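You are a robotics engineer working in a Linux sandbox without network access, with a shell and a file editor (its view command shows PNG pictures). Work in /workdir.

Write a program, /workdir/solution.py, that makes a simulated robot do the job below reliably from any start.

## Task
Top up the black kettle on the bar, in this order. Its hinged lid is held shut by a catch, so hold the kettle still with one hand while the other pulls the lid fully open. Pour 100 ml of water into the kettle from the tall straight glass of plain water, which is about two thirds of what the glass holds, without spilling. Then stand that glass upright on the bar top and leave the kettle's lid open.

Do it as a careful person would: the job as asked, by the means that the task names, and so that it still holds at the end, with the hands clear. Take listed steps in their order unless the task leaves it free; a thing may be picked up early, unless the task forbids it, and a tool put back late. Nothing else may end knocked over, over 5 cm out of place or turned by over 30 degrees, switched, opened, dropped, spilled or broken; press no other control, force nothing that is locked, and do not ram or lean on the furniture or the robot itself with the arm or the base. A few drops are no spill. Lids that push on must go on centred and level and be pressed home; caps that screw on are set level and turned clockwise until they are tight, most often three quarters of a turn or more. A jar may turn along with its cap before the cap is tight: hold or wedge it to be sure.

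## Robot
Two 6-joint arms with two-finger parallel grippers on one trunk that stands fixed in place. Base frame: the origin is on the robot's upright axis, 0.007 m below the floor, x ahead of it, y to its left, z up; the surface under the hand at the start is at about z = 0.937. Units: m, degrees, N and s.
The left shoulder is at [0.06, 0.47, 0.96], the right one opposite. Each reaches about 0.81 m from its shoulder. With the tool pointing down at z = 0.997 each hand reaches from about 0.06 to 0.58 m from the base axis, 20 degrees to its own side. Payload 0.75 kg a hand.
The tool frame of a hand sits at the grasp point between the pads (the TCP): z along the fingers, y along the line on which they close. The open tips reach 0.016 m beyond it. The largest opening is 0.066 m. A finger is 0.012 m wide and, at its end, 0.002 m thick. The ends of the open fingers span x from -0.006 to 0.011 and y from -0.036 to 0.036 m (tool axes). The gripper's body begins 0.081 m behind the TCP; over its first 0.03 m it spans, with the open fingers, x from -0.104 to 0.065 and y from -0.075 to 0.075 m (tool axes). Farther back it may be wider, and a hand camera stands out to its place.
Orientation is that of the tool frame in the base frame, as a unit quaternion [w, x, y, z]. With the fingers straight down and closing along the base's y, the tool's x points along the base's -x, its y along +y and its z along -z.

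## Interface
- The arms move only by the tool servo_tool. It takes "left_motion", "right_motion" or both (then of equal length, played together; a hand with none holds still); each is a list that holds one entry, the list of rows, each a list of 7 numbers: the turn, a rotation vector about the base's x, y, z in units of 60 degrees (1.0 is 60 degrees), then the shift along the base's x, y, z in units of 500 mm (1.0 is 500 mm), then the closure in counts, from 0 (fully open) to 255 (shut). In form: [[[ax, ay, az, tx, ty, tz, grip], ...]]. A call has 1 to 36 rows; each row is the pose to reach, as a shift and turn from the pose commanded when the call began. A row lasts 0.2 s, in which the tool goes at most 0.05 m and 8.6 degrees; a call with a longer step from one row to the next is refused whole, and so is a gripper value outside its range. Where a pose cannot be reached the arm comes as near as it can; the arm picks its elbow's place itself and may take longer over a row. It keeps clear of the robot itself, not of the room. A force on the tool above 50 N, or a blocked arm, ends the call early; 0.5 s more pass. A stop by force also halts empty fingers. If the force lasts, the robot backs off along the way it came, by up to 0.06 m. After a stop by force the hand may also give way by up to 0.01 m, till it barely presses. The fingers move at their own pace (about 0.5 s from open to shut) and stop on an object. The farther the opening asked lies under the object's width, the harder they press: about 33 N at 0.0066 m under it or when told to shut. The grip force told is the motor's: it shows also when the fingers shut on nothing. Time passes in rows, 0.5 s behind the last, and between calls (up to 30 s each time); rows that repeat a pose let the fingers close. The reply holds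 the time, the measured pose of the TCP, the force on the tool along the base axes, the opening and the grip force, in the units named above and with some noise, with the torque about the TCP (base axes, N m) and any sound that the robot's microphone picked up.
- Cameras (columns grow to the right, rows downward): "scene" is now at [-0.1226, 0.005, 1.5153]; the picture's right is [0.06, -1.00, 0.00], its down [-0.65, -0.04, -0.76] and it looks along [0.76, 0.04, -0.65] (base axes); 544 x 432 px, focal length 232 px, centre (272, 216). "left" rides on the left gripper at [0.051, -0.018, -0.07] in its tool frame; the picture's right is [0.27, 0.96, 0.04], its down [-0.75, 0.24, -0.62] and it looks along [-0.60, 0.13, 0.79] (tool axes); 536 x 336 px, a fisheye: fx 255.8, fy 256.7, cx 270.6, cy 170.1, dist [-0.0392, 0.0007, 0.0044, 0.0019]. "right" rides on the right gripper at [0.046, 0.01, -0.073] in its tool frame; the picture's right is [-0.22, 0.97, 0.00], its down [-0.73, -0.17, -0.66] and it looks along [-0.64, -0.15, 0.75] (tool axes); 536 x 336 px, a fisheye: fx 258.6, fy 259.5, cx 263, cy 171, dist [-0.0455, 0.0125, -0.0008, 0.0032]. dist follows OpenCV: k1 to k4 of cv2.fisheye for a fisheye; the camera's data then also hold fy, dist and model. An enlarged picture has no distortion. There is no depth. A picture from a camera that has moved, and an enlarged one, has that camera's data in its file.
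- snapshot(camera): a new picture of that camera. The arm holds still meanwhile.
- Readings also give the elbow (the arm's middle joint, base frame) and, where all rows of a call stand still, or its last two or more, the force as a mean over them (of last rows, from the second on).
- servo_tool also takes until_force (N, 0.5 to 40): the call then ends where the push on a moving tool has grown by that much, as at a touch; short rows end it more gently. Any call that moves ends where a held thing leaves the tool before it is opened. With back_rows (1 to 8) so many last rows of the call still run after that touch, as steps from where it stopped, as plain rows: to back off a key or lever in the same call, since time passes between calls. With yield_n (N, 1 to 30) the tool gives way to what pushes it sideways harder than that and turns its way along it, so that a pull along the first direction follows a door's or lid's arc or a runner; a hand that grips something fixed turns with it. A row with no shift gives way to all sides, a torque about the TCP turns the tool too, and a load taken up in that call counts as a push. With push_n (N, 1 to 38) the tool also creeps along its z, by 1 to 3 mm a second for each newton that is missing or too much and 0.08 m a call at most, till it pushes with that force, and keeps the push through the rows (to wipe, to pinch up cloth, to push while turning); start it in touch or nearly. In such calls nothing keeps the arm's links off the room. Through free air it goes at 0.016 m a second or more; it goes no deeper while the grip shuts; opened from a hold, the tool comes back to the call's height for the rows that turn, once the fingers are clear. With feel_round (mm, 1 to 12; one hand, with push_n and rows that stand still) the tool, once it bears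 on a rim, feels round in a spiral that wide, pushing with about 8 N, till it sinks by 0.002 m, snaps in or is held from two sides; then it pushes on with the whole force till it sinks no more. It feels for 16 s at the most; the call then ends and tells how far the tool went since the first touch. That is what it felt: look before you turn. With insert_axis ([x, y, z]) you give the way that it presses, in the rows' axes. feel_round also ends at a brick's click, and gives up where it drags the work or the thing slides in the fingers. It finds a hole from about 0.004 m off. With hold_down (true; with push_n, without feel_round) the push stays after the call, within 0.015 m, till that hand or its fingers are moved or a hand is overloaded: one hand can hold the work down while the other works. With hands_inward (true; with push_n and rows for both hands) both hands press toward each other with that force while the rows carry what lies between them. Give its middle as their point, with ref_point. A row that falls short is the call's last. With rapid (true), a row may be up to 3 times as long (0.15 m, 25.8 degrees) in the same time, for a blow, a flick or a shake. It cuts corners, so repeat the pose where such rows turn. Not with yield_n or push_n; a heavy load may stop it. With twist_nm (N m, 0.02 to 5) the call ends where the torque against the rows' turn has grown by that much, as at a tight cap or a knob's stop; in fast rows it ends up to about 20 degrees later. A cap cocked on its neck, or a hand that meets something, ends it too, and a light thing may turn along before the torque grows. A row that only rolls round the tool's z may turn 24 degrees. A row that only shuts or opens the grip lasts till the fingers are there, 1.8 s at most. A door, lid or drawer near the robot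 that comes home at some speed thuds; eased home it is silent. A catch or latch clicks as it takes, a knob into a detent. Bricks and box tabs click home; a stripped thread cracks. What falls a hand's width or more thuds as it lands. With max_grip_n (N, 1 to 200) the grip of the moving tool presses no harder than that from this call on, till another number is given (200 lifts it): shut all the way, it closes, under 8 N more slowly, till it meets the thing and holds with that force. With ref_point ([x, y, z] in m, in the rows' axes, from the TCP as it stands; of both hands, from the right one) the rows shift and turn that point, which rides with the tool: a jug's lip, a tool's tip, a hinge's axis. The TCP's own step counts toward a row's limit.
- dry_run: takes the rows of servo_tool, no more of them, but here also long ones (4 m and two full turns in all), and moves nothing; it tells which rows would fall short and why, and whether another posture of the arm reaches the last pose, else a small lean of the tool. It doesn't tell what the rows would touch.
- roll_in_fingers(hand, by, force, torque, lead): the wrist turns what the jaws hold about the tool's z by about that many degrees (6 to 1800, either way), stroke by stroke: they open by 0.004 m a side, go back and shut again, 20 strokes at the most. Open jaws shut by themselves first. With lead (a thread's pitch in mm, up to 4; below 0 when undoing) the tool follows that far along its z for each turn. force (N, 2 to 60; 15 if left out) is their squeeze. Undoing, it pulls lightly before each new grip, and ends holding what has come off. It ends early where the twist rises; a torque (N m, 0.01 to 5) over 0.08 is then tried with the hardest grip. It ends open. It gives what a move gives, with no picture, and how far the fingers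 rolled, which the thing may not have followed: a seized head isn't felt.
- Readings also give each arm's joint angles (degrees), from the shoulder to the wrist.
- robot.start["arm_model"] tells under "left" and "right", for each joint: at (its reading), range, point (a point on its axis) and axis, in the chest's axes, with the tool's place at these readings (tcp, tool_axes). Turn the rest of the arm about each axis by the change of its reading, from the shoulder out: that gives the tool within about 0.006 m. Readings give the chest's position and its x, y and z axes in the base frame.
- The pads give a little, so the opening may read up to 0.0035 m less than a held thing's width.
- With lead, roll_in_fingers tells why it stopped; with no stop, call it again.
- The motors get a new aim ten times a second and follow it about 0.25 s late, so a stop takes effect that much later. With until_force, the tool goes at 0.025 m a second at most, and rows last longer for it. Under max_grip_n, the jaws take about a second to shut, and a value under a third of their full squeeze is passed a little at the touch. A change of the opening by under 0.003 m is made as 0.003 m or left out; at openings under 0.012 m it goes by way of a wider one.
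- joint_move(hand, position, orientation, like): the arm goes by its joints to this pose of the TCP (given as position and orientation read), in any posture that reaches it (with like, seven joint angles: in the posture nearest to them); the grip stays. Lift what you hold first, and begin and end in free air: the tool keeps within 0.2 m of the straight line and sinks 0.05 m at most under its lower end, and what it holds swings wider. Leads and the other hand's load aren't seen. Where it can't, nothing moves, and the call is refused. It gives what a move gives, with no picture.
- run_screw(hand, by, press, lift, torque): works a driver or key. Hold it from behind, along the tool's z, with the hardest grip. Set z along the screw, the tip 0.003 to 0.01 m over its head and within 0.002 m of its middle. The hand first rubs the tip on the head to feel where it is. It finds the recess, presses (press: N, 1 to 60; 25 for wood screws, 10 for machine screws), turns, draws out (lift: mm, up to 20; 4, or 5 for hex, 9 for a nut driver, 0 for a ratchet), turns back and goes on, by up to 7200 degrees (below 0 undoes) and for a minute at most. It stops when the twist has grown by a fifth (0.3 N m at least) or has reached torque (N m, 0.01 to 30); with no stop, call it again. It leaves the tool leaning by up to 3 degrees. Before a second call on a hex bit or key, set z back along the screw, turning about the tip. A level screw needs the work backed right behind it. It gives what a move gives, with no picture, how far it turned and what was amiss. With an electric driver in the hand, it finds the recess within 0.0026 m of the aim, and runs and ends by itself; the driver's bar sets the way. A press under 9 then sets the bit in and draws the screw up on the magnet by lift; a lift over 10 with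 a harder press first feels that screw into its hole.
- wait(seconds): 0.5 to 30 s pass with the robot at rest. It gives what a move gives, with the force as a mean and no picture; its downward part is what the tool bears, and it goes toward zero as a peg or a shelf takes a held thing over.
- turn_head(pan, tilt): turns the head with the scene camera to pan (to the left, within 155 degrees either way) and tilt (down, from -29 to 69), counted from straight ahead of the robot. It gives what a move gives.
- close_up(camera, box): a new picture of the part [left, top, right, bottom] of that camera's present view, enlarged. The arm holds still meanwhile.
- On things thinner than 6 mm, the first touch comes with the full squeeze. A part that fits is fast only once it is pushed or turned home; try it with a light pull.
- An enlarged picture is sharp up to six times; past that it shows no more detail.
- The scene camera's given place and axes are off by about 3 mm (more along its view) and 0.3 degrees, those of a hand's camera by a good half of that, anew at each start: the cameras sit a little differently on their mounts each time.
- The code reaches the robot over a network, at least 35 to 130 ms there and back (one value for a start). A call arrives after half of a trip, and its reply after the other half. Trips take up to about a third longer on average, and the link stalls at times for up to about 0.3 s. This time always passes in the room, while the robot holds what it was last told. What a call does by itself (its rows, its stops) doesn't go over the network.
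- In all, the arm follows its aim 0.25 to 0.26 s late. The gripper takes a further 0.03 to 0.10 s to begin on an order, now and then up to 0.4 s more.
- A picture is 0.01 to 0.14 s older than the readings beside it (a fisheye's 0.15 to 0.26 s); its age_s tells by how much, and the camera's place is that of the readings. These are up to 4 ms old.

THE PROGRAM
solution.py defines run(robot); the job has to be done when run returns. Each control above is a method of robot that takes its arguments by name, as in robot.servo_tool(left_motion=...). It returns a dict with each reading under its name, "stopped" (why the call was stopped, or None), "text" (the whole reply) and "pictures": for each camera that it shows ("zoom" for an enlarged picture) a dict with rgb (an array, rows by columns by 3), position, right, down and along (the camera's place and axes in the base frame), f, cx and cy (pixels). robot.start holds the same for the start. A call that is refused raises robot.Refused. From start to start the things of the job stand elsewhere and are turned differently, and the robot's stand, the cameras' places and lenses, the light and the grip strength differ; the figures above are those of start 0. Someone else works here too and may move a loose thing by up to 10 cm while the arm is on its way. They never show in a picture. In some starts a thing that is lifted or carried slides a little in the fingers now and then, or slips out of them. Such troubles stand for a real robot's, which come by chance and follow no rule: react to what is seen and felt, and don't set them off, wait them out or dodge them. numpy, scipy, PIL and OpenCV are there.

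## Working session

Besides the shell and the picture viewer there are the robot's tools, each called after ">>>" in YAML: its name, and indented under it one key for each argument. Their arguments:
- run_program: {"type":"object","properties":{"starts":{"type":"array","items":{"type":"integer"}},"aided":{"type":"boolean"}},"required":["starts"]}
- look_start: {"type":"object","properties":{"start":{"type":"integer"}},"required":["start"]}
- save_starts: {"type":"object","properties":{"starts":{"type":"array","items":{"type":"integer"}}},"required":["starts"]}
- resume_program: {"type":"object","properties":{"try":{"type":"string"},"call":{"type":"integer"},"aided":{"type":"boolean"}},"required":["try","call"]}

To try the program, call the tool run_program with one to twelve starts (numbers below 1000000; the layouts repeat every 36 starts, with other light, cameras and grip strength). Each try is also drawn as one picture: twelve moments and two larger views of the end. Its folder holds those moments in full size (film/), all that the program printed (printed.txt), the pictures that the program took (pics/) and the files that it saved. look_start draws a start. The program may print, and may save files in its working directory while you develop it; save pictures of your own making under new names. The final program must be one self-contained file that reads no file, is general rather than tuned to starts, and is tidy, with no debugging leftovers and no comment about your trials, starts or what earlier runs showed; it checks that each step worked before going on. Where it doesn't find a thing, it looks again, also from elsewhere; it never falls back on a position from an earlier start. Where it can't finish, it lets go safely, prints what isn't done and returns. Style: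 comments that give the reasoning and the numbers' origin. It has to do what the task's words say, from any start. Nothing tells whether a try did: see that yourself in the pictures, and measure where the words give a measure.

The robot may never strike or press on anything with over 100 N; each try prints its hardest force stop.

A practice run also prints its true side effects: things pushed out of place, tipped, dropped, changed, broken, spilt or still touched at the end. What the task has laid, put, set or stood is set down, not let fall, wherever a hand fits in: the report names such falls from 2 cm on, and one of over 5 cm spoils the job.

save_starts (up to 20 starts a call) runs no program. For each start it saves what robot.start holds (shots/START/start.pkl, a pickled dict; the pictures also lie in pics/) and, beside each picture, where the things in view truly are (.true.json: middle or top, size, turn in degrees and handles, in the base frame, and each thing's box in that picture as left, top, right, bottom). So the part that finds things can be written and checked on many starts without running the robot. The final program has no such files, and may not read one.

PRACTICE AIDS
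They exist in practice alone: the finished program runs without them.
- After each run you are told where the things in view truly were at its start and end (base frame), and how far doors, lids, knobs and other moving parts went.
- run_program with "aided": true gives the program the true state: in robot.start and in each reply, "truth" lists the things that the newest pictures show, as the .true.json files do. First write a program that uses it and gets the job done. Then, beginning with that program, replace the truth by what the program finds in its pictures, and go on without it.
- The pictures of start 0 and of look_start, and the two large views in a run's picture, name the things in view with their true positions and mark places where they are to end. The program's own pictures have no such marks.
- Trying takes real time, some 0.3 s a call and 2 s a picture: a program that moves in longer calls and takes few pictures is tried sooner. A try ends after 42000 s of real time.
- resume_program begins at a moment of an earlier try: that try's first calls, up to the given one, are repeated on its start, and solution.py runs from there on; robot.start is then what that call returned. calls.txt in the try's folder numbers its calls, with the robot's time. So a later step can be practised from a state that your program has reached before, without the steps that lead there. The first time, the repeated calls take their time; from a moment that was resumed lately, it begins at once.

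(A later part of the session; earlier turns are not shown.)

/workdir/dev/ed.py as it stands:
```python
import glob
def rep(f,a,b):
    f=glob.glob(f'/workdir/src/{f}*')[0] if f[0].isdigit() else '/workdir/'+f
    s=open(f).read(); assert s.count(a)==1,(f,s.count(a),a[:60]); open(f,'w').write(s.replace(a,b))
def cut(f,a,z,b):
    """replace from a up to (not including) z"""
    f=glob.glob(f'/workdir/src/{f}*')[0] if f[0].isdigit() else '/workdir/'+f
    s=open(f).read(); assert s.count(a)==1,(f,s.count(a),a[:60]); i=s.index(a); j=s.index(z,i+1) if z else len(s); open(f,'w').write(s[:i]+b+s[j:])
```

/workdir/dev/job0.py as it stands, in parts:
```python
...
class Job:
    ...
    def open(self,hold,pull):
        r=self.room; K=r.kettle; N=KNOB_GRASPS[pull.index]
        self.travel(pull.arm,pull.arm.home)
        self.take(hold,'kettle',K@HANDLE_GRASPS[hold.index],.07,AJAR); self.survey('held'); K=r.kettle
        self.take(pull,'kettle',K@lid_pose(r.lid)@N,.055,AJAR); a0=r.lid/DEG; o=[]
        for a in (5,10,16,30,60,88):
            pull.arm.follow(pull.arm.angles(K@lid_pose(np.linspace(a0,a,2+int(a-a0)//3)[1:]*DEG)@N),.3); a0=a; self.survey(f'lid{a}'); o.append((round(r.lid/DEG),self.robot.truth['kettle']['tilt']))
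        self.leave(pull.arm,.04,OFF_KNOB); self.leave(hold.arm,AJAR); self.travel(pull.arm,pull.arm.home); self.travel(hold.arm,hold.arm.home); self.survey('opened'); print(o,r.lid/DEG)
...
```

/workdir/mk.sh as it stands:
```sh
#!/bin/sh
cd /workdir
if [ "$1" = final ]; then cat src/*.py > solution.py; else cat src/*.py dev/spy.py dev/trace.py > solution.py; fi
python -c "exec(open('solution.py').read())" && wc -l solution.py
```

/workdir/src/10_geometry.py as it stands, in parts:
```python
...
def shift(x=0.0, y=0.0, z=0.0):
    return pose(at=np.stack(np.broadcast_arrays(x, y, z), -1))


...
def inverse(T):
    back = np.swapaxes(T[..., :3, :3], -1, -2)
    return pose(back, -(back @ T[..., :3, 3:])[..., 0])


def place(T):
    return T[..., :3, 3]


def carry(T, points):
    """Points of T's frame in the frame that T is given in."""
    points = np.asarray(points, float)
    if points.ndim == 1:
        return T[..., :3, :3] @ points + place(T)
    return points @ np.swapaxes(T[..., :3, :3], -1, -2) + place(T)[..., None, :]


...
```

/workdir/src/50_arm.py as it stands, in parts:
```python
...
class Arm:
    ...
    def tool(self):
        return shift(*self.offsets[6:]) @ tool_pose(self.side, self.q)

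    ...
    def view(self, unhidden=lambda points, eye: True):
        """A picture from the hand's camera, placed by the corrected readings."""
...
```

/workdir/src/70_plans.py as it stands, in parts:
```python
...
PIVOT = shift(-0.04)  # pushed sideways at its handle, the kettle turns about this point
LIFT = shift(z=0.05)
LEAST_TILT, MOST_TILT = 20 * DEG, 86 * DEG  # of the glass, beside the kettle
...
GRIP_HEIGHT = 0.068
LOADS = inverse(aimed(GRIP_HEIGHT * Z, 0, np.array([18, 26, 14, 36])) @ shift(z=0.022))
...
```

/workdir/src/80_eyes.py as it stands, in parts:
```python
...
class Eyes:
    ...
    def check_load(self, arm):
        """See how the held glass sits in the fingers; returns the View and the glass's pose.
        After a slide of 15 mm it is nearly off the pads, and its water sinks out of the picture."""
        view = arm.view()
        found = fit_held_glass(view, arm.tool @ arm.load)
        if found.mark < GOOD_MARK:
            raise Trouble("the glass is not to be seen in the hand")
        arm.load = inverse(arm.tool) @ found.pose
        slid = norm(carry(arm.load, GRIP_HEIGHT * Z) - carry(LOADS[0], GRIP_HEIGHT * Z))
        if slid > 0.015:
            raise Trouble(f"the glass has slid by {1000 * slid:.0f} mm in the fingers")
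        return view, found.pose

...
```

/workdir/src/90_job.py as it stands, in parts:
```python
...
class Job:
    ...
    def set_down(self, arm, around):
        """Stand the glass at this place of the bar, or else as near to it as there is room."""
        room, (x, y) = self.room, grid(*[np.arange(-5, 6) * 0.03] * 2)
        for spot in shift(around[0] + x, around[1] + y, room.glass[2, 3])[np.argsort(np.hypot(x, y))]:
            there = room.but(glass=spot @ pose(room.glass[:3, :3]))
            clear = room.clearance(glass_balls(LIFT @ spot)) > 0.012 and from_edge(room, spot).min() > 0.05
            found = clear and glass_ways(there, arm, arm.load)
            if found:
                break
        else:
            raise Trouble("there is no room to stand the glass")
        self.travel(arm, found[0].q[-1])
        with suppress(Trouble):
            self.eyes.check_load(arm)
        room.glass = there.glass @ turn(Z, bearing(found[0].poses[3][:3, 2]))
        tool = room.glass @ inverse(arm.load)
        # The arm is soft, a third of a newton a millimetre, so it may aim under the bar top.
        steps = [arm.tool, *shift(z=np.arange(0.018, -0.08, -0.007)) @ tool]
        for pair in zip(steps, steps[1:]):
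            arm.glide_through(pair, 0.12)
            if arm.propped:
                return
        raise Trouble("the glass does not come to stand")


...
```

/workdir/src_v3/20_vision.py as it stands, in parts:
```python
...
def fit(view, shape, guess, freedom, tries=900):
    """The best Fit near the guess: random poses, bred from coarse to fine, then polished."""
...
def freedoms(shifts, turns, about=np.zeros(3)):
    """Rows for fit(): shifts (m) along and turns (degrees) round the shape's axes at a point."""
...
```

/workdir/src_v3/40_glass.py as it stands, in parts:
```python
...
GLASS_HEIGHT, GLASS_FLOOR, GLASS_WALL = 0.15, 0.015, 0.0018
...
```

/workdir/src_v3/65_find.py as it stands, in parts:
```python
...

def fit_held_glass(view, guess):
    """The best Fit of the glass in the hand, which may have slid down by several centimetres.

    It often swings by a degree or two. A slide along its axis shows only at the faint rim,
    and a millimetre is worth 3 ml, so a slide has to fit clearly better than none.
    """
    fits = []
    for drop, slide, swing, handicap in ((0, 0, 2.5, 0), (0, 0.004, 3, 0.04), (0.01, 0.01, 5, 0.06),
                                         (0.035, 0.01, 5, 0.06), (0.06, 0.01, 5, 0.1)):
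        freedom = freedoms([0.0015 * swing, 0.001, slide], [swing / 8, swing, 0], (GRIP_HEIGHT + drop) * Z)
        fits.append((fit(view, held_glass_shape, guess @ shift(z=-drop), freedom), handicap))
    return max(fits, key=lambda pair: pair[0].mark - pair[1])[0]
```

>>> run_program:
  starts: [111,112,114,115,116,118,119,121]
  aided: true

```text
start 111: the program ran to its end; ended at 375 s after 175 calls; force stops 0; side effects: none; picture: runs/038_start111/film.png
truly, at the start (base frame, m): kettle middle [0.379, -0.086, 1.027], turned -152.0 degrees; kettle lid middle [0.404, -0.073, 1.128], turned to -0.0 degrees (shut 0.0, open 82.0); tall glass middle [0.609, 0.307, 1.005], turned 136.0 degrees; bar top top [0.635, 0.004, 0.93], turned -94.0 degrees; green bottle cap middle [0.678, -0.528, 1.023], turned -120.0 degrees; hip flask cap middle [0.686, -0.428, 1.022], turned -113.0 degrees; green-capped bottle middle [0.678, -0.528, 0.976], turned -120.0 degrees; round hip flask middle [0.686, -0.428, 0.977], turned -113.0 degrees
truly, at the end (base frame, m): kettle middle [0.375, -0.087, 1.027], turned -153.0 degrees; kettle lid middle [0.356, -0.098, 1.186], turned to 81.8 degrees (shut 0.0, open 82.0); tall glass middle [0.61, 0.307, 1.005], turned 140.0 degrees; bar top top [0.635, 0.004, 0.93], turned -94.0 degrees; light switch rocker middle [0.453, -0.746, 1.292], turned to 7.0 degrees (shut -7.0, open 7.0)
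truly, parts that move: kettle lid turns from 0 (shut) to 82 (open) degrees: -0 at the start, -0 to 82 on the way, 81.8 at the end; right bar cupboard drawer slides from 0 (shut) to 455 (open) mm: 0 at the start, 0 to 0 on the way, 0 at the end; kettle switch turns from 0 (shut) to 14 (open) degrees: -0 at the start, -0 to -0 on the way, 0 at the end; top left bar cupboard drawer slides from 0 (shut) to 455 (open) mm: 0 at the start, 0 to 0 on the way, 0 at the end; gift box lid turns from 0 (shut) to 170 (open) degrees: -0 at the start, -0 to -0 on the way, -0 at the end; second left bar cupboard drawer slides from 0 (shut) to 455 (open) mm: 0 at the start, 0 to 0 on the way, 0 at the end; light switch rocker turns from -7 (shut) to 7 (open) degrees: 7 at the start, 7 to 7 on the way, 7 at the end
Done: about 100 ml poured.
O r44 Pl r-47 [72.5 57.2 37.1] scene [73.1 35.3]

start 112: the program ran to its end; ended at 558 s after 244 calls; force stops 0; side effects: none; picture: runs/038_start112/film.png
truly, at the start (base frame, m): kettle middle [0.484, 0.071, 1.027], turned 29.0 degrees; kettle lid middle [0.459, 0.058, 1.128], turned to -0.0 degrees (shut 0.0, open 82.0); tall glass middle [0.692, 0.158, 1.004], turned 121.0 degrees; light switch rocker middle [0.497, -0.695, 1.292], turned to 7.0 degrees (shut -7.0, open 7.0)
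truly, at the end (base frame, m): kettle middle [0.479, 0.072, 1.027], turned 27.0 degrees; kettle lid middle [0.498, 0.082, 1.186], turned to 81.9 degrees (shut 0.0, open 82.0); tall glass middle [0.651, 0.248, 1.004], turned 121.0 degrees; bar top top [0.687, 0.053, 0.929], turned -94.0 degrees; light switch rocker middle [0.497, -0.695, 1.292], turned to 7.0 degrees (shut -7.0, open 7.0)
truly, parts that move: kettle lid turns from 0 (shut) to 82 (open) degrees: -0 at the start, -0 to 82 on the way, 81.9 at the end; light switch rocker turns from -7 (shut) to 7 (open) degrees: 7 at the start, 7 to 7 on the way, 7 at the end; kettle switch turns from 0 (shut) to 14 (open) degrees: -0 at the start, -0 to -0 on the way, 0 at the end; top left bar cupboard drawer slides from 0 (shut) to 455 (open) mm: 0 at the start, 0 to 0 on the way, 0 at the end; second left bar cupboard drawer slides from 0 (shut) to 455 (open) mm: 0 at the start, 0 to 0 on the way, 0 at the end; right bar cupboard drawer slides from 0 (shut) to 455 (open) mm: 0 at the start, 0 to 0 on the way, 0 at the end
Done: about 92 ml poured.
l105 O l-88 Gl Pl l-13 [73.4 53.3 35.6] scene [72.8 38.0]

start 114: the program ran to its end; ended at 614 s after 280 calls; force stops 0; side effects: none; picture: runs/038_start114/film.png
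truly, at the start (base frame, m): kettle middle [0.511, -0.121, 1.026], turned -3.0 degrees; kettle lid middle [0.483, -0.119, 1.126], turned to -0.0 degrees (shut 0.0, open 82.0); tall glass middle [0.588, 0.111, 1.003], turned 67.0 degrees; bar top top [0.732, 0.009, 0.928], turned -85.0 degrees; kettle switch middle [0.53, -0.219, 0.95], turned to -0.0 degrees (shut 0.0, open 14.0)
truly, at the end (base frame, m): kettle middle [0.516, -0.137, 1.026], turned 5.0 degrees; kettle lid middle [0.537, -0.134, 1.184], turned to 81.8 degrees (shut 0.0, open 82.0); tall glass middle [0.59, 0.112, 1.003], turned 69.0 degrees; bar top top [0.732, 0.009, 0.928], turned -85.0 degrees
truly, parts that move: kettle lid turns from 0 (shut) to 82 (open) degrees: -0 at the start, -0 to 82 on the way, 81.8 at the end; kettle switch turns from 0 (shut) to 14 (open) degrees: -0 at the start, -0 to -0 on the way, 0 at the end; gift box lid turns from 0 (shut) to 170 (open) degrees: -0 at the start, -0 to -0 on the way, -0 at the end; right bar cupboard drawer slides from 0 (shut) to 455 (open) mm: 0 at the start, 0 to 0 on the way, 0 at the end; top left bar cupboard drawer slides from 0 (shut) to 455 (open) mm: 0 at the start, 0 to 0 on the way, 0 at the end; light switch rocker turns from -7 (shut) to 7 (open) degrees: 7 at the start, 7 to 7 on the way, 7 at the end; second left bar cupboard drawer slides from 0 (shut) to 455 (open) mm: 0 at the start, 0 to 0 on the way, 0 at the end
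Done: about 103 ml poured.
r-105 r-16 O r75 r9 Pl r74 r2 [71.0 55.7 36.8] scene [72.8 33.8]

start 115: the program ran to its end; ended at 1041 s after 663 calls; force stops 0; side effects: kettle was pushed out of place; highball is still touched; picture: runs/038_start115/film.png
truly, at the start (base frame, m): kettle middle [0.393, -0.128, 1.036], turned 94.0 degrees; kettle lid middle [0.395, -0.156, 1.137], turned to -0.0 degrees (shut 0.0, open 82.0); tall glass middle [0.5, 0.089, 1.013], turned -133.0 degrees; bar top top [0.635, -0.025, 0.938], turned -86.0 degrees
truly, at the end (base frame, m): kettle middle [0.398, -0.094, 1.036], turned -96.0 degrees; kettle lid middle [0.396, -0.116, 1.194], turned to 81.9 degrees (shut 0.0, open 82.0); tall glass middle [0.466, 0.132, 1.015], turned -121.0 degrees; kettle switch middle [0.299, -0.109, 0.96], turned to 0.0 degrees (shut 0.0, open 14.0); top left bar cupboard drawer middle [0.49, 0.266, 0.786], slid to 0.0 (shut 0.0, open 0.455); mixing glass middle [0.848, 0.048, 1.013], turned -34.0 degrees; footed glass middle [0.799, 0.385, 0.996], turned -132.0 degrees
truly, parts that move: kettle lid turns from 0 (shut) to 82 (open) degrees: -0 at the start, -0 to 82 on the way, 81.9 at the end; kettle switch turns from 0 (shut) to 14 (open) degrees: -0 at the start, -0 to -0 on the way, 0 at the end; top left bar cupboard drawer slides from 0 (shut) to 455 (open) mm: 0 at the start, 0 to 0 on the way, 0 at the end; right bar cupboard drawer slides from 0 (shut) to 455 (open) mm: 0 at the start, 0 to 0 on the way, 0 at the end; gift box lid turns from 0 (shut) to 170 (open) degrees: -0 at the start, -0 to -0 on the way, -0 at the end; light switch rocker turns from -7 (shut) to 7 (open) degrees: 7 at the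 start, 7 to 7 on the way, 7 at the end; second left bar cupboard drawer slides from 0 (shut) to 455 (open) mm: 0 at the start, 0 to 0 on the way, 0 at the end
Trouble: the glass has slid by 71 mm in the fingers
Trouble: the glass does not come to stand
Trouble: the glass does not come to stand
Not done: 0 ml are poured, not 100; the glass is not seen to stand on the bar; the kettle is not in its place.
O l62 r79 Pl [] scene [72.5 72.5]

start 116: the program ran to its end; ended at 350 s after 171 calls; force stops 0; side effects: none; picture: runs/038_start116/film.png
truly, at the start (base frame, m): kettle middle [0.435, -0.081, 1.034], turned -109.0 degrees; kettle lid middle [0.445, -0.055, 1.135], turned to -0.0 degrees (shut 0.0, open 82.0); tall glass middle [0.578, 0.142, 1.012], turned 79.0 degrees; bar top top [0.723, -0.096, 0.937], turned -89.0 degrees; kettle switch middle [0.336, -0.072, 0.959], turned to -0.0 degrees (shut 0.0, open 14.0)
truly, at the end (base frame, m): kettle middle [0.436, -0.077, 1.034], turned -109.0 degrees; kettle lid middle [0.429, -0.097, 1.193], turned to 81.9 degrees (shut 0.0, open 82.0); tall glass middle [0.58, 0.142, 1.012], turned 82.0 degrees; bar top top [0.723, -0.096, 0.937], turned -89.0 degrees
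truly, parts that move: kettle lid turns from 0 (shut) to 82 (open) degrees: -0 at the start, -0 to 82 on the way, 81.9 at the end; kettle switch turns from 0 (shut) to 14 (open) degrees: -0 at the start, -0 to -0 on the way, 0 at the end; right bar cupboard drawer slides from 0 (shut) to 455 (open) mm: 0 at the start, 0 to 0 on the way, 0 at the end; top left bar cupboard drawer slides from 0 (shut) to 455 (open) mm: 0 at the start, 0 to 0 on the way, 0 at the end; second left bar cupboard drawer slides from 0 (shut) to 455 (open) mm: 0 at the start, 0 to 0 on the way, 0 at the end; atomiser button slides from 0 (shut) to 4 (open) mm: -0 at the start, -0 to -0 on the way, -0 at the end
Done: about 97 ml poured.
r-15 O Pl r15 [73.7 53.0 34.1] scene [73.1 36.2]

start 118: the program ran to its end; ended at 493 s after 233 calls; force stops 0; side effects: none; picture: runs/038_start118/film.png
truly, at the start (base frame, m): kettle middle [0.472, -0.123, 1.022], turned -70.0 degrees; kettle lid middle [0.463, -0.096, 1.123], turned to -0.0 degrees (shut 0.0, open 82.0); tall glass middle [0.635, 0.288, 0.999], turned -131.0 degrees; bar top top [0.645, 0.024, 0.924], turned -86.0 degrees; kettle switch middle [0.39, -0.178, 0.946], turned to -0.0 degrees (shut 0.0, open 14.0)
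truly, at the end (base frame, m): kettle middle [0.466, -0.124, 1.022], turned -69.0 degrees; kettle lid middle [0.474, -0.144, 1.181], turned to 82.0 degrees (shut 0.0, open 82.0); tall glass middle [0.629, 0.288, 0.999], turned -135.0 degrees; bar top top [0.645, 0.024, 0.924], turned -86.0 degrees; kettle switch middle [0.384, -0.181, 0.946], turned to 0.0 degrees (shut 0.0, open 14.0)
truly, parts that move: kettle lid turns from 0 (shut) to 82 (open) degrees: -0 at the start, -0 to 82 on the way, 82 at the end; kettle switch turns from 0 (shut) to 14 (open) degrees: -0 at the start, -0 to -0 on the way, 0 at the end; gift box lid turns from 0 (shut) to 170 (open) degrees: -0 at the start, -0 to -0 on the way, -0 at the end; right bar cupboard drawer slides from 0 (shut) to 455 (open) mm: 0 at the start, 0 to 0 on the way, 0 at the end; top left bar cupboard drawer slides from 0 (shut) to 455 (open) mm: 0 at the start, 0 to 0 on the way, 0 at the end; second left bar cupboard drawer slides from 0 (shut) to 455 (open) mm: 0 at the start, 0 to 0 on the way, 0 at the end
Trouble: the glass has slid by 16 mm in the fingers
Done: about 102 ml poured.
r-60 O Pl Pl r60 [73.7 70.4 56.3 32.9] scene [72.2 33.5]

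start 119: the program ran to its end; ended at 401 s after 190 calls; force stops 0; side effects: none; picture: runs/038_start119/film.png
truly, at the start (base frame, m): kettle middle [0.457, -0.039, 1.029], turned -115.0 degrees; kettle lid middle [0.47, -0.014, 1.13], turned to -0.0 degrees (shut 0.0, open 82.0); tall glass middle [0.631, 0.2, 1.007], turned -165.0 degrees; light switch rocker middle [0.483, -0.786, 1.294], turned to 7.0 degrees (shut -7.0, open 7.0)
truly, at the end (base frame, m): kettle middle [0.463, -0.045, 1.029], turned -114.0 degrees; kettle lid middle [0.455, -0.065, 1.188], turned to 81.8 degrees (shut 0.0, open 82.0); tall glass middle [0.632, 0.201, 1.007], turned -164.0 degrees; light switch rocker middle [0.483, -0.786, 1.294], turned to 7.0 degrees (shut -7.0, open 7.0)
truly, parts that move: kettle lid turns from 0 (shut) to 82 (open) degrees: -0 at the start, -0 to 82 on the way, 81.8 at the end; light switch rocker turns from -7 (shut) to 7 (open) degrees: 7 at the start, 7 to 7 on the way, 7 at the end; kettle switch turns from 0 (shut) to 14 (open) degrees: -0 at the start, -0 to -0 on the way, 0 at the end; right bar cupboard drawer slides from 0 (shut) to 455 (open) mm: 0 at the start, 0 to 0 on the way, 0 at the end; top left bar cupboard drawer slides from 0 (shut) to 455 (open) mm: 0 at the start, 0 to 0 on the way, 0 at the end; gift box lid turns from 0 (shut) to 170 (open) degrees: -0 at the start, -0 to -0 on the way, -0 at the end; second left bar cupboard drawer slides from 0 (shut) to 455 (open) mm: 0 at the start, 0 to 0 on the way, 0 at the end; atomiser button slides from 0 (shut) to 4 (open) mm: -0 at the start, -0 to -0 on the way, -0 at the end
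Done: about 101 ml poured.
r-15 O r30 Pl r-13 [71.9 54.2 33.8] scene [71.9 33.5]

start 121: the program ran to its end; ended at 554 s after 260 calls; force stops 0; side effects: none; picture: runs/038_start121/film.png
truly, at the start (base frame, m): kettle middle [0.536, -0.139, 1.021], turned -69.0 degrees; kettle lid middle [0.527, -0.112, 1.122], turned to -0.0 degrees (shut 0.0, open 82.0); tall glass middle [0.472, 0.095, 0.999], turned 70.0 degrees; kettle switch middle [0.454, -0.195, 0.946], turned to -0.0 degrees (shut 0.0, open 14.0); hip flask cap middle [0.708, -0.528, 1.016], turned -81.0 degrees
truly, at the end (base frame, m): kettle middle [0.531, -0.136, 1.021], turned -65.0 degrees; kettle lid middle [0.541, -0.156, 1.18], turned to 81.8 degrees (shut 0.0, open 82.0); tall glass middle [0.472, 0.098, 0.999], turned 49.0 degrees; kettle switch middle [0.453, -0.198, 0.946], turned to 0.0 degrees (shut 0.0, open 14.0)
truly, parts that move: kettle lid turns from 0 (shut) to 82 (open) degrees: -0 at the start, -0 to 82 on the way, 81.8 at the end; kettle switch turns from 0 (shut) to 14 (open) degrees: -0 at the start, -0 to -0 on the way, 0 at the end; gift box lid turns from 0 (shut) to 170 (open) degrees: -0 at the start, -0 to -0 on the way, -0 at the end; right bar cupboard drawer slides from 0 (shut) to 455 (open) mm: 0 at the start, 0 to 0 on the way, 0 at the end; top left bar cupboard drawer slides from 0 (shut) to 455 (open) mm: 0 at the start, 0 to 0 on the way, 0 at the end; light switch rocker turns from -7 (shut) to 7 (open) degrees: 7 at the start, 7 to 7 on the way, 7 at the end; second left bar cupboard drawer slides from 0 (shut) to 455 (open) mm: 0 at the start, 0 to 0 on the way, 0 at the end
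Trouble: the glass has slid by 57 mm in the fingers
Trouble: the glass has slid by 30 mm in the fingers
Done: about 93 ml poured.
r-75 O r58 Pl Pl Pl r15 [73.4 54.2 32.3] scene [72.8 36.5]
```

```bash
cd /workdir && awk '/FILL/{n++} n==1' runs/038_start115/log.txt | sed -n '14,48p' | cut -c1-125; echo; awk '/FILL/{n++} n>=1' runs/038_start121/log.txt | grep -B3 -A1 'gauge\|Trouble' | grep -v '^--' | grep 'gauge\|Trouble\|gap 0.05' | head -36| cut -c1-125; grep 'gauge\|Trouble\|LEVEL' runs/038_start118/log.txt | cut -c1-110
```

```text
  #150 l t322.7 [0.500 0.033 1.129] F [0 3 -12] gap 0.0525 21.3  
POUR [330 80] 0.042
P29 gauge [0.26, 0.28, 0.37, 0.33, 0.69] 1 slip [-4.8 -0.4 -71.0] [-0.7 -10.6 0.0] tilt 20.0/20 [-1 1 5] burden 0.87
Trouble: the glass has slid by 71 mm in the fingers
  #154 l t330.0 [0.523 0.056 1.111] F [-18 12 -11] gap 0.0525 21.4  
P30 gauge [0.62, 0.65, 0.64, 0.36, 0.83] 1 slip [5.7 -0.3 -82.5] [0.0 -0.2 -0.0] tilt 0.3/2 [1 -5 -78] burden 0.91
  #157 l t336.9 [0.521 0.062 1.163] F [-14 10 -10] gap 0.0525 21.4  
  #158 l t338.7 [0.520 0.060 1.154] F [24 -16 6] gap 0.0525 20.7  
  #159 l t339.6 [0.520 0.061 1.148] F [23 -17 4] gap 0.0525 21.4  
  #160 l t340.6 [0.519 0.060 1.141] F [23 -15 3] gap 0.0525 21.0  
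  #161 l t341.6 [0.519 0.061 1.135] F [20 -14 3] gap 0.0525 21.1  
  #162 l t343.9 [0.521 0.061 1.125] F [1 -1 2] gap 0.0525 21.3  
  #163 l t345.6 [0.519 0.060 1.120] F [20 -12 -0] gap 0.0525 21.1  
  #164 l t346.6 [0.519 0.061 1.113] F [23 -15 2] gap 0.0525 21.2  
  #165 l t349.1 [0.519 0.059 1.103] F [3 -0 2] gap 0.0525 21.4  
  #166 l t350.0 [0.520 0.061 1.097] F [2 -2 3] gap 0.0525 20.7  
  #167 l t351.8 [0.519 0.060 1.092] F [22 -14 -1] gap 0.0525 21.0  
  #168 l t354.4 [0.519 0.059 1.081] F [-4 3 -2] gap 0.0525 21.1  
  #169 l t356.1 [0.520 0.061 1.078] F [20 -15 -2] gap 0.0525 20.9  
  #170 l t357.1 [0.519 0.061 1.073] F [21 -13 -1] gap 0.0525 21.6  
  #171 l t360.3 [0.527 0.065 1.193] F [-19 16 -18] gap 0.0525 21.1  
P31 gauge [0.76, 0.76, 0.0, 0.0, 0.0] 1 slip [-0.0 0.0 -0.0] [0.0 0.2 0.0] tilt 0.8/2 [2 -3 -77] burden 1.03
  #174 l t364.1 [0.525 0.067 1.162] F [22 -18 7] gap 0.0525 20.8  
  #175 l t365.0 [0.526 0.067 1.156] F [21 -17 6] gap 0.0525 21.0  
  #176 l t366.0 [0.526 0.067 1.148] F [22 -16 5] gap 0.0525 21.5  
  #177 l t367.0 [0.525 0.067 1.141] F [22 -16 4] gap 0.0525 20.7  
  #178 l t367.9 [0.525 0.067 1.134] F [22 -16 4] gap 0.0525 21.2  
  #179 l t370.3 [0.526 0.068 1.123] F [-6 4 -5] gap 0.0525 21.8  
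  #180 l t372.1 [0.525 0.067 1.120] F [20 -15 2] gap 0.0525 20.6  
  #181 l t374.5 [0.525 0.067 1.110] F [-0 0 1] gap 0.0525 20.9  
  #182 l t376.3 [0.526 0.068 1.106] F [21 -14 2] gap 0.0525 21.6  
  #183 l t378.6 [0.525 0.067 1.097] F [3 -1 4] gap 0.0525 21.5  
  #184 l t379.6 [0.526 0.067 1.089] F [2 -2 4] gap 0.0525 21.3  
  #185 l t381.4 [0.524 0.066 1.084] F [17 -12 -4] gap 0.0525 21.7  
  #186 l t383.7 [0.525 0.067 1.075] F [-2 1 0] gap 0.0525 21.1  

  #128 l t279.5 [0.463 0.069 0.976] F [-16 9 2] gap 0.0546 33.2  
  #129 l t282.1 [0.465 0.069 1.002] F [-2 -0 -15] gap 0.0546 32.8  
  #130 l t284.4 [0.465 0.069 1.036] F [-3 1 -9] gap 0.0553 32.8  
P28 gauge [0.56, 0.53, 0.51, 0.73, 0.7] 1 slip [-2.6 1.8 -56.5] [1.0 -0.6 -0.0] tilt 2.7/3 [-9 -4 5] burden 0.86
Trouble: the glass has slid by 57 mm in the fingers
  #133 l t288.6 [0.463 0.067 1.080] F [-23 10 -9] gap 0.0542 30.6  
P29 gauge [0.68, 0.7, 0.69, 0.69, 0.47] 1 slip [-2.6 -0.2 -0.0] [-0.0 -0.8 0.0] tilt 0.3/2 [-9 -4 7] burden 0.92
  #136 l t293.0 [0.460 0.064 1.047] F [5 -1 2] gap 0.0542 30.7  
  #159 l t339.5 [0.457 0.070 0.977] F [-9 7 2] gap 0.0546 32.6  
  #160 l t342.4 [0.457 0.070 1.010] F [1 0 -10] gap 0.0549 33.2  
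  #161 l t343.9 [0.458 0.071 1.026] F [-0 0 -14] gap 0.0549 32.6  
P35 gauge [0.55, 0.58, 0.6, 0.71, 0.57] 1 slip [-0.2 1.3 -29.9] [-1.1 -0.3 -0.0] tilt 0.8/1 [-8 -3 7] burden 0.86
Trouble: the glass has slid by 30 mm in the fingers
  #164 l t346.8 [0.456 0.071 1.057] F [-2 -1 -15] gap 0.0549 33.2  
P36 gauge [0.68, 0.68, 0.68, 0.56, 0.56] 1 slip [-0.1 0.0 -0.0] [-0.1 0.1 -0.0] tilt 1.2/1 [-8 -4 6] burden 0.87
  #167 l t352.1 [0.454 0.072 1.022] F [4 -1 2] gap 0.0549 32.8  
  #191 l t399.4 [0.459 0.071 0.979] F [-17 10 -0] gap 0.0542 33.4  
  #192 l t401.8 [0.461 0.072 1.004] F [-1 1 -14] gap 0.0542 33.0  
  #193 l t403.6 [0.461 0.072 1.028] F [-1 0 -14] gap 0.0542 33.3  
P42 gauge [0.68, 0.72, 0.7, 0.64, 0.55] 1 slip [-0.0 1.7 -0.0] [0.0 -0.8 0.0] tilt 1.0/1 [-9 -3 4] burden 0.85
  #196 l t413.4 [0.350 0.040 1.144] F [-7 15 -7] gap 0.0539 32.0  
  #197 l t414.7 [0.383 0.085 1.085] F [-5 10 -6] gap 0.0539 31.8  
  #198 l t420.3 [0.309 -0.091 1.102] F [-12 17 -7] gap 0.0539 31.9  
P43 gauge [0.81, 0.81, 0.83, 0.67, 0.63] 1 slip [-1.8 0.0 -0.0] [0.2 -0.2 -0.0] tilt 19.6/20 [-11 -1 5] burden 0.86
  #203 l t428.2 [0.317 -0.090 1.139] F [-15 18 -11] gap 0.0539 31.8  
P45 gauge [0.82, 0.83, 0.84, 0.69, 0.65] 1 slip [-1.8 0.0 -0.0] [-0.0 0.0 -0.0] tilt 54.4/54 [-11 -1 7] burden 0.90
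  #206 l t434.9 [0.332 -0.091 1.157] F [-17 18 -12] gap 0.0528 29.0  
  #209 l t444.1 [0.308 -0.092 1.105] F [14 -20 -3] gap 0.0522 32.7  
P46 gauge [0.83, 0.83, 0.85, 0.59, 0.64] 1 slip [-9.8 -0.1 -0.0] [0.2 -0.1 0.0] tilt 19.8/20 [-9 -1 9] burden 0.86
  #214 l t451.9 [0.318 -0.102 1.139] F [-14 19 -11] gap 0.0518 31.7  
P48 gauge [0.89, 0.85, 0.84, 0.66, 0.67] 1 slip [-1.0 0.0 -0.0] [-0.3 1.9 -0.0] tilt 55.1/55 [-8 -1 8] burden 0.92
  #217 l t459.9 [0.341 -0.102 1.161] F [-18 19 -11] gap 0.0518 32.1  
  #220 l t469.5 [0.310 -0.102 1.106] F [14 -20 -2] gap 0.0518 31.8  
P49 gauge [0.78, 0.8, 0.8, 0.61, 0.61] 1 slip [-0.0 -0.1 -0.0] [0.1 0.1 0.0] tilt 19.7/20 [-10 -1 9] burden 0.86
  #224 l t481.5 [0.448 0.064 1.030] F [-15 8 -4] gap 0.0518 31.6  
  #225 l t482.2 [0.460 0.061 1.023] F [-19 10 -3] gap 0.0518 31.8  
P22 gauge [0.69, 0.67, 0.62, 0.62, 0.61] 1 slip [-1.9 0.0 -0.0] [-0.0 -0.1 -0.0] tilt 0.5/1 [-11 2 4] burden 0
P23 gauge [0.76, 0.56, 0.67, 0.57, 0.5] 1 slip [-9.0 0.7 -0.7] [0.1 -8.0 -0.0] tilt 18.7/18 [-28 -0 78] burden
LEVEL 72.2 expected 70.7
P25 gauge [0.55, 0.56, 0.72, 0.44, 0.62] 1 slip [-7.0 0.9 -14.6] [0.4 -8.7 -0.0] tilt 52.2/52 [-49 -21 48] bur
Trouble: the glass has slid by 16 mm in the fingers
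P26 gauge [0.69, 0.7, 0.69, 0.57, 0.68] 1 slip [0.1 0.0 -0.0] [0.2 0.9 -0.0] tilt 0.8/2 [-13 5 66] burden 0.88
P32 gauge [0.72, 0.73, 0.63, 0.47, 0.64] 1 slip [-4.1 0.0 -0.0] [0.2 -0.3 0.0] tilt 0.1/0 [-13 1 4] burden 0.8
P33 gauge [0.71, 0.71, 0.72, 0.55, 0.58] 1 slip [-4.3 2.0 -0.0] [0.1 -1.6 0.0] tilt 20.2/20 [-8 4 9] burden 0.
LEVEL 68.9 expected 71.3
P35 gauge [0.72, 0.7, 0.68, 0.6, 0.64] 1 slip [-4.2 2.0 -0.0] [0.2 -1.5 -0.0] tilt 54.6/54 [-6 4 9] burden 0.9
P36 gauge [0.73, 0.75, 0.75, 0.55, 0.67] 1 slip [-0.1 0.0 -0.0] [0.0 -0.3 -0.0] tilt 20.1/20 [-5 4 7] burden 0
LEVEL 54.8 expected 49.9
P38 gauge [0.84, 0.85, 0.85, 0.7, 0.61] 1 slip [-0.0 -0.0 -0.0] [0.0 0.1 0.0] tilt 55.1/55 [-7 4 9] burden 0.9
P39 gauge [0.78, 0.82, 0.6, 0.52, 0.55] 1 slip [-5.0 0.0 0.4] [-0.1 -0.8 -0.0] tilt 19.8/19 [-8 4 8] burden 0.
LEVEL 31.4 expected 32.8
P40 gauge [0.82, 0.81, 0.83, 0.56, 0.61] 1 slip [-0.1 -0.0 -0.0] [-0.1 0.0 0.0] tilt 0.7/1 [-11 3 6] burden 0.
```

```bash
cd /workdir; python - <<'E'
exec(open('dev/ed.py').read())
cut('65','def fit_held_glass',None,'''def fit_held_glass(view, guess, most):
    """The best Fit of the glass in the hand, which may have slid down by `most` at the most.

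    It often swings by a degree or two. A slide along its axis shows only at the faint rim,
    and a millimetre is worth 3 ml, so a slide has to fit clearly better than none.
    """
    fits = []
    for drop, slide, swing, handicap in ((0, 0, 2.5, 0), (0, 0.004, 3, 0.04), (0.01, 0.01, 5, 0.06),
                                         (0.035, 0.01, 5, 0.06), (0.06, 0.01, 5, 0.1)):
        freedom = freedoms([0.0015 * swing, 0.001, slide], [swing / 8, swing, 0], (GLASS_HEIGHT - most + drop) * Z)
        found = fit(view, held_glass_shape, guess @ shift(z=-drop), freedom)
        if not slide or carry(inverse(guess), place(found.pose))[2] > -most:
            fits.append((found, handicap))
    return max(fits, key=lambda pair: pair[0].mark - pair[1])[0]


''')
rep('80','''        view = arm.view()
        found = fit_held_glass(view, arm.tool @ arm.load)
''','''        view, pinch = arm.view(), carry(LOADS[0], GRIP_HEIGHT * Z)
        found = fit_held_glass(view, arm.tool @ arm.load, GLASS_HEIGHT - carry(inverse(arm.load), pinch)[2])
''')
rep('80','- carry(LOADS[0], GRIP_HEIGHT * Z))\n','- pinch)\n')
rep('90','''        # The arm is soft, a third of a newton a millimetre, so it may aim under the bar top.
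        steps = [arm.tool, *shift(z=np.arange(0.018, -0.08, -0.007)) @ tool]
''','''        # The arm is soft, a third of a newton a millimetre, so it can feel its way down.
        steps = [arm.tool, *shift(z=np.arange(0.018, room.bar[2, 3] - tool[2, 3] - 0.02, -0.007)) @ tool]
''')
rep('70','LIFT = shift(z=0.05)','LIFT = shift(z=0.04)')
E
./mk.sh; awk '/FILL/{n++} n==1' runs/038_start115/log.txt | sed -n '5,15p' | cut -c1-125; cat src/40_glass.py | sed -n 1,64p
```

```text
1917 solution.py
  #139 l t304.8 [0.473 0.137 1.027] F [-10 7 0] gap 0.066 0.1  
P27 aim glass [0.65, 0.65] 99 True left [-0.4 -0.1 -0.1 -0.2 -0.4 -1.8] [0.7 0.3 2.4] [1 -2 3] level 72.5
  #142 l t307.3 [0.473 0.137 1.027] F [-11 8 -0] gap 0.066 0.0  
  #143 l t308.2 [0.478 0.128 1.022] F [-11 8 -1] gap 0.066 0.1  
  #144 l t310.2 [0.513 0.072 1.001] F [-12 10 1] gap 0.066 0.1  
  #145 l t311.4 [0.513 0.071 1.000] F [-12 8 2] gap 0.0545 24.5  
  #146 l t314.1 [0.514 0.070 1.026] F [2 -0 -14] gap 0.054 24.0  
  #147 l t315.8 [0.515 0.072 1.052] F [1 -1 -13] gap 0.054 24.1  
P28 gauge [0.75, 0.75, 0.76, 0.64, 0.75] 1 slip [-2.6 0.7 -0.1] [-0.3 -2.5 -0.0] tilt 2.5/2 [0 -1 4] burden 0.84
  #150 l t322.7 [0.500 0.033 1.129] F [0 3 -12] gap 0.0525 21.3  
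POUR [330 80] 0.042
# ---------------------------------------------------------------- the glass
# Its frame: the origin under the middle of its foot, z along its axis. Sizes (m) as fitted
# to enlarged pictures.
GLASS_HEIGHT, GLASS_FLOOR, GLASS_WALL = 0.15, 0.015, 0.0018
GLASS_GAP = 0.055  # the fingertips' opening while it is held: they stand closer than their roots
USUAL_LEVEL = 0.0715  # 150 ml, of which the task's 100 ml are two thirds


def glass_radius(z):
    return np.interp(z, [0, GLASS_HEIGHT], [0.0297, 0.0315])


def to_glass(p):
    return to_corner(norm(p[..., :2]) - glass_radius(p[..., 2]),
                     np.abs(p[..., 2] - GLASS_HEIGHT / 2) - GLASS_HEIGHT / 2)


def glass_arc(eye, z, kind, near=(-1, 1), inset=0.0, outward=1, up=Z):
    """The outline of a ring round the glass that is level to `up`."""
    ring = circle(150) * (glass_radius(z) - inset)
    return ring_outline(ring + (z - ring @ up / up[2])[:, None] * Z, eye, kind, near, outward)


def glass_sides(eye, low, high, kind):
    z = np.arange(low, high, 0.0012)[:, None]
    grazing = np.arccos(np.minimum(1, glass_radius(z[:, 0]) / norm(eye[:2])))
    outs = (turn(Z, bearing(eye) + side * grazing)[:, :3, 0] for side in (1, -1))
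    return np.concatenate([outline_rows(out * glass_radius(z) + z * Z, out, kind) for out in outs])


def water_edge(eye):
    """Against the dark stone the water is a pale body; from low down it is seen against the wall."""
    return PALE if eye[2] > 0.2 else STEP


def level_shape(level, up=Z):
    """The function that gives the near and the far edge of the water's surface from an eye.
    From below, the far edge is seen through the water, which bends the rays, so it is left out."""
    def shape(eye):
        near = glass_arc(eye, level, water_edge(eye), (0.4, 1), GLASS_WALL / 3, up=up)
        far = glass_arc(eye, level, water_edge(eye), (-1, -0.3), 1.3 * GLASS_WALL, up=up)
        return np.r_[near, far] if (eye - level * Z) @ up > -0.003 else near
    return shape


def glass_shape(level):
    """The function that gives the standing glass's outline from an eye; the level may be None."""
    def shape(eye):
        rows = np.r_[glass_arc(eye, GLASS_HEIGHT - 0.001, LINE, inset=GLASS_WALL / 2),
                     glass_arc(eye, GLASS_FLOOR, PALE, (0.2, 1), outward=-1),
                     glass_arc(eye, 0, STEP, (0.3, 1))]
        if level is None:
            return np.r_[rows, glass_sides(eye, GLASS_FLOOR, 0.146, LINE)]
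        return np.r_[rows, level_shape(level)(eye), glass_sides(eye, level + 0.004, 0.146, LINE),
                     glass_sides(eye, GLASS_FLOOR, level - 0.002, water_edge(eye))]
    return shape


def held_glass_shape(eye):
    """The outline that the camera of the holding hand sees, from beside the glass's foot."""
    return np.r_[glass_arc(eye, GLASS_HEIGHT - 0.001, LINE, inset=GLASS_WALL / 2),
                 glass_sides(eye, 0.005, 0.146, LINE)]
```

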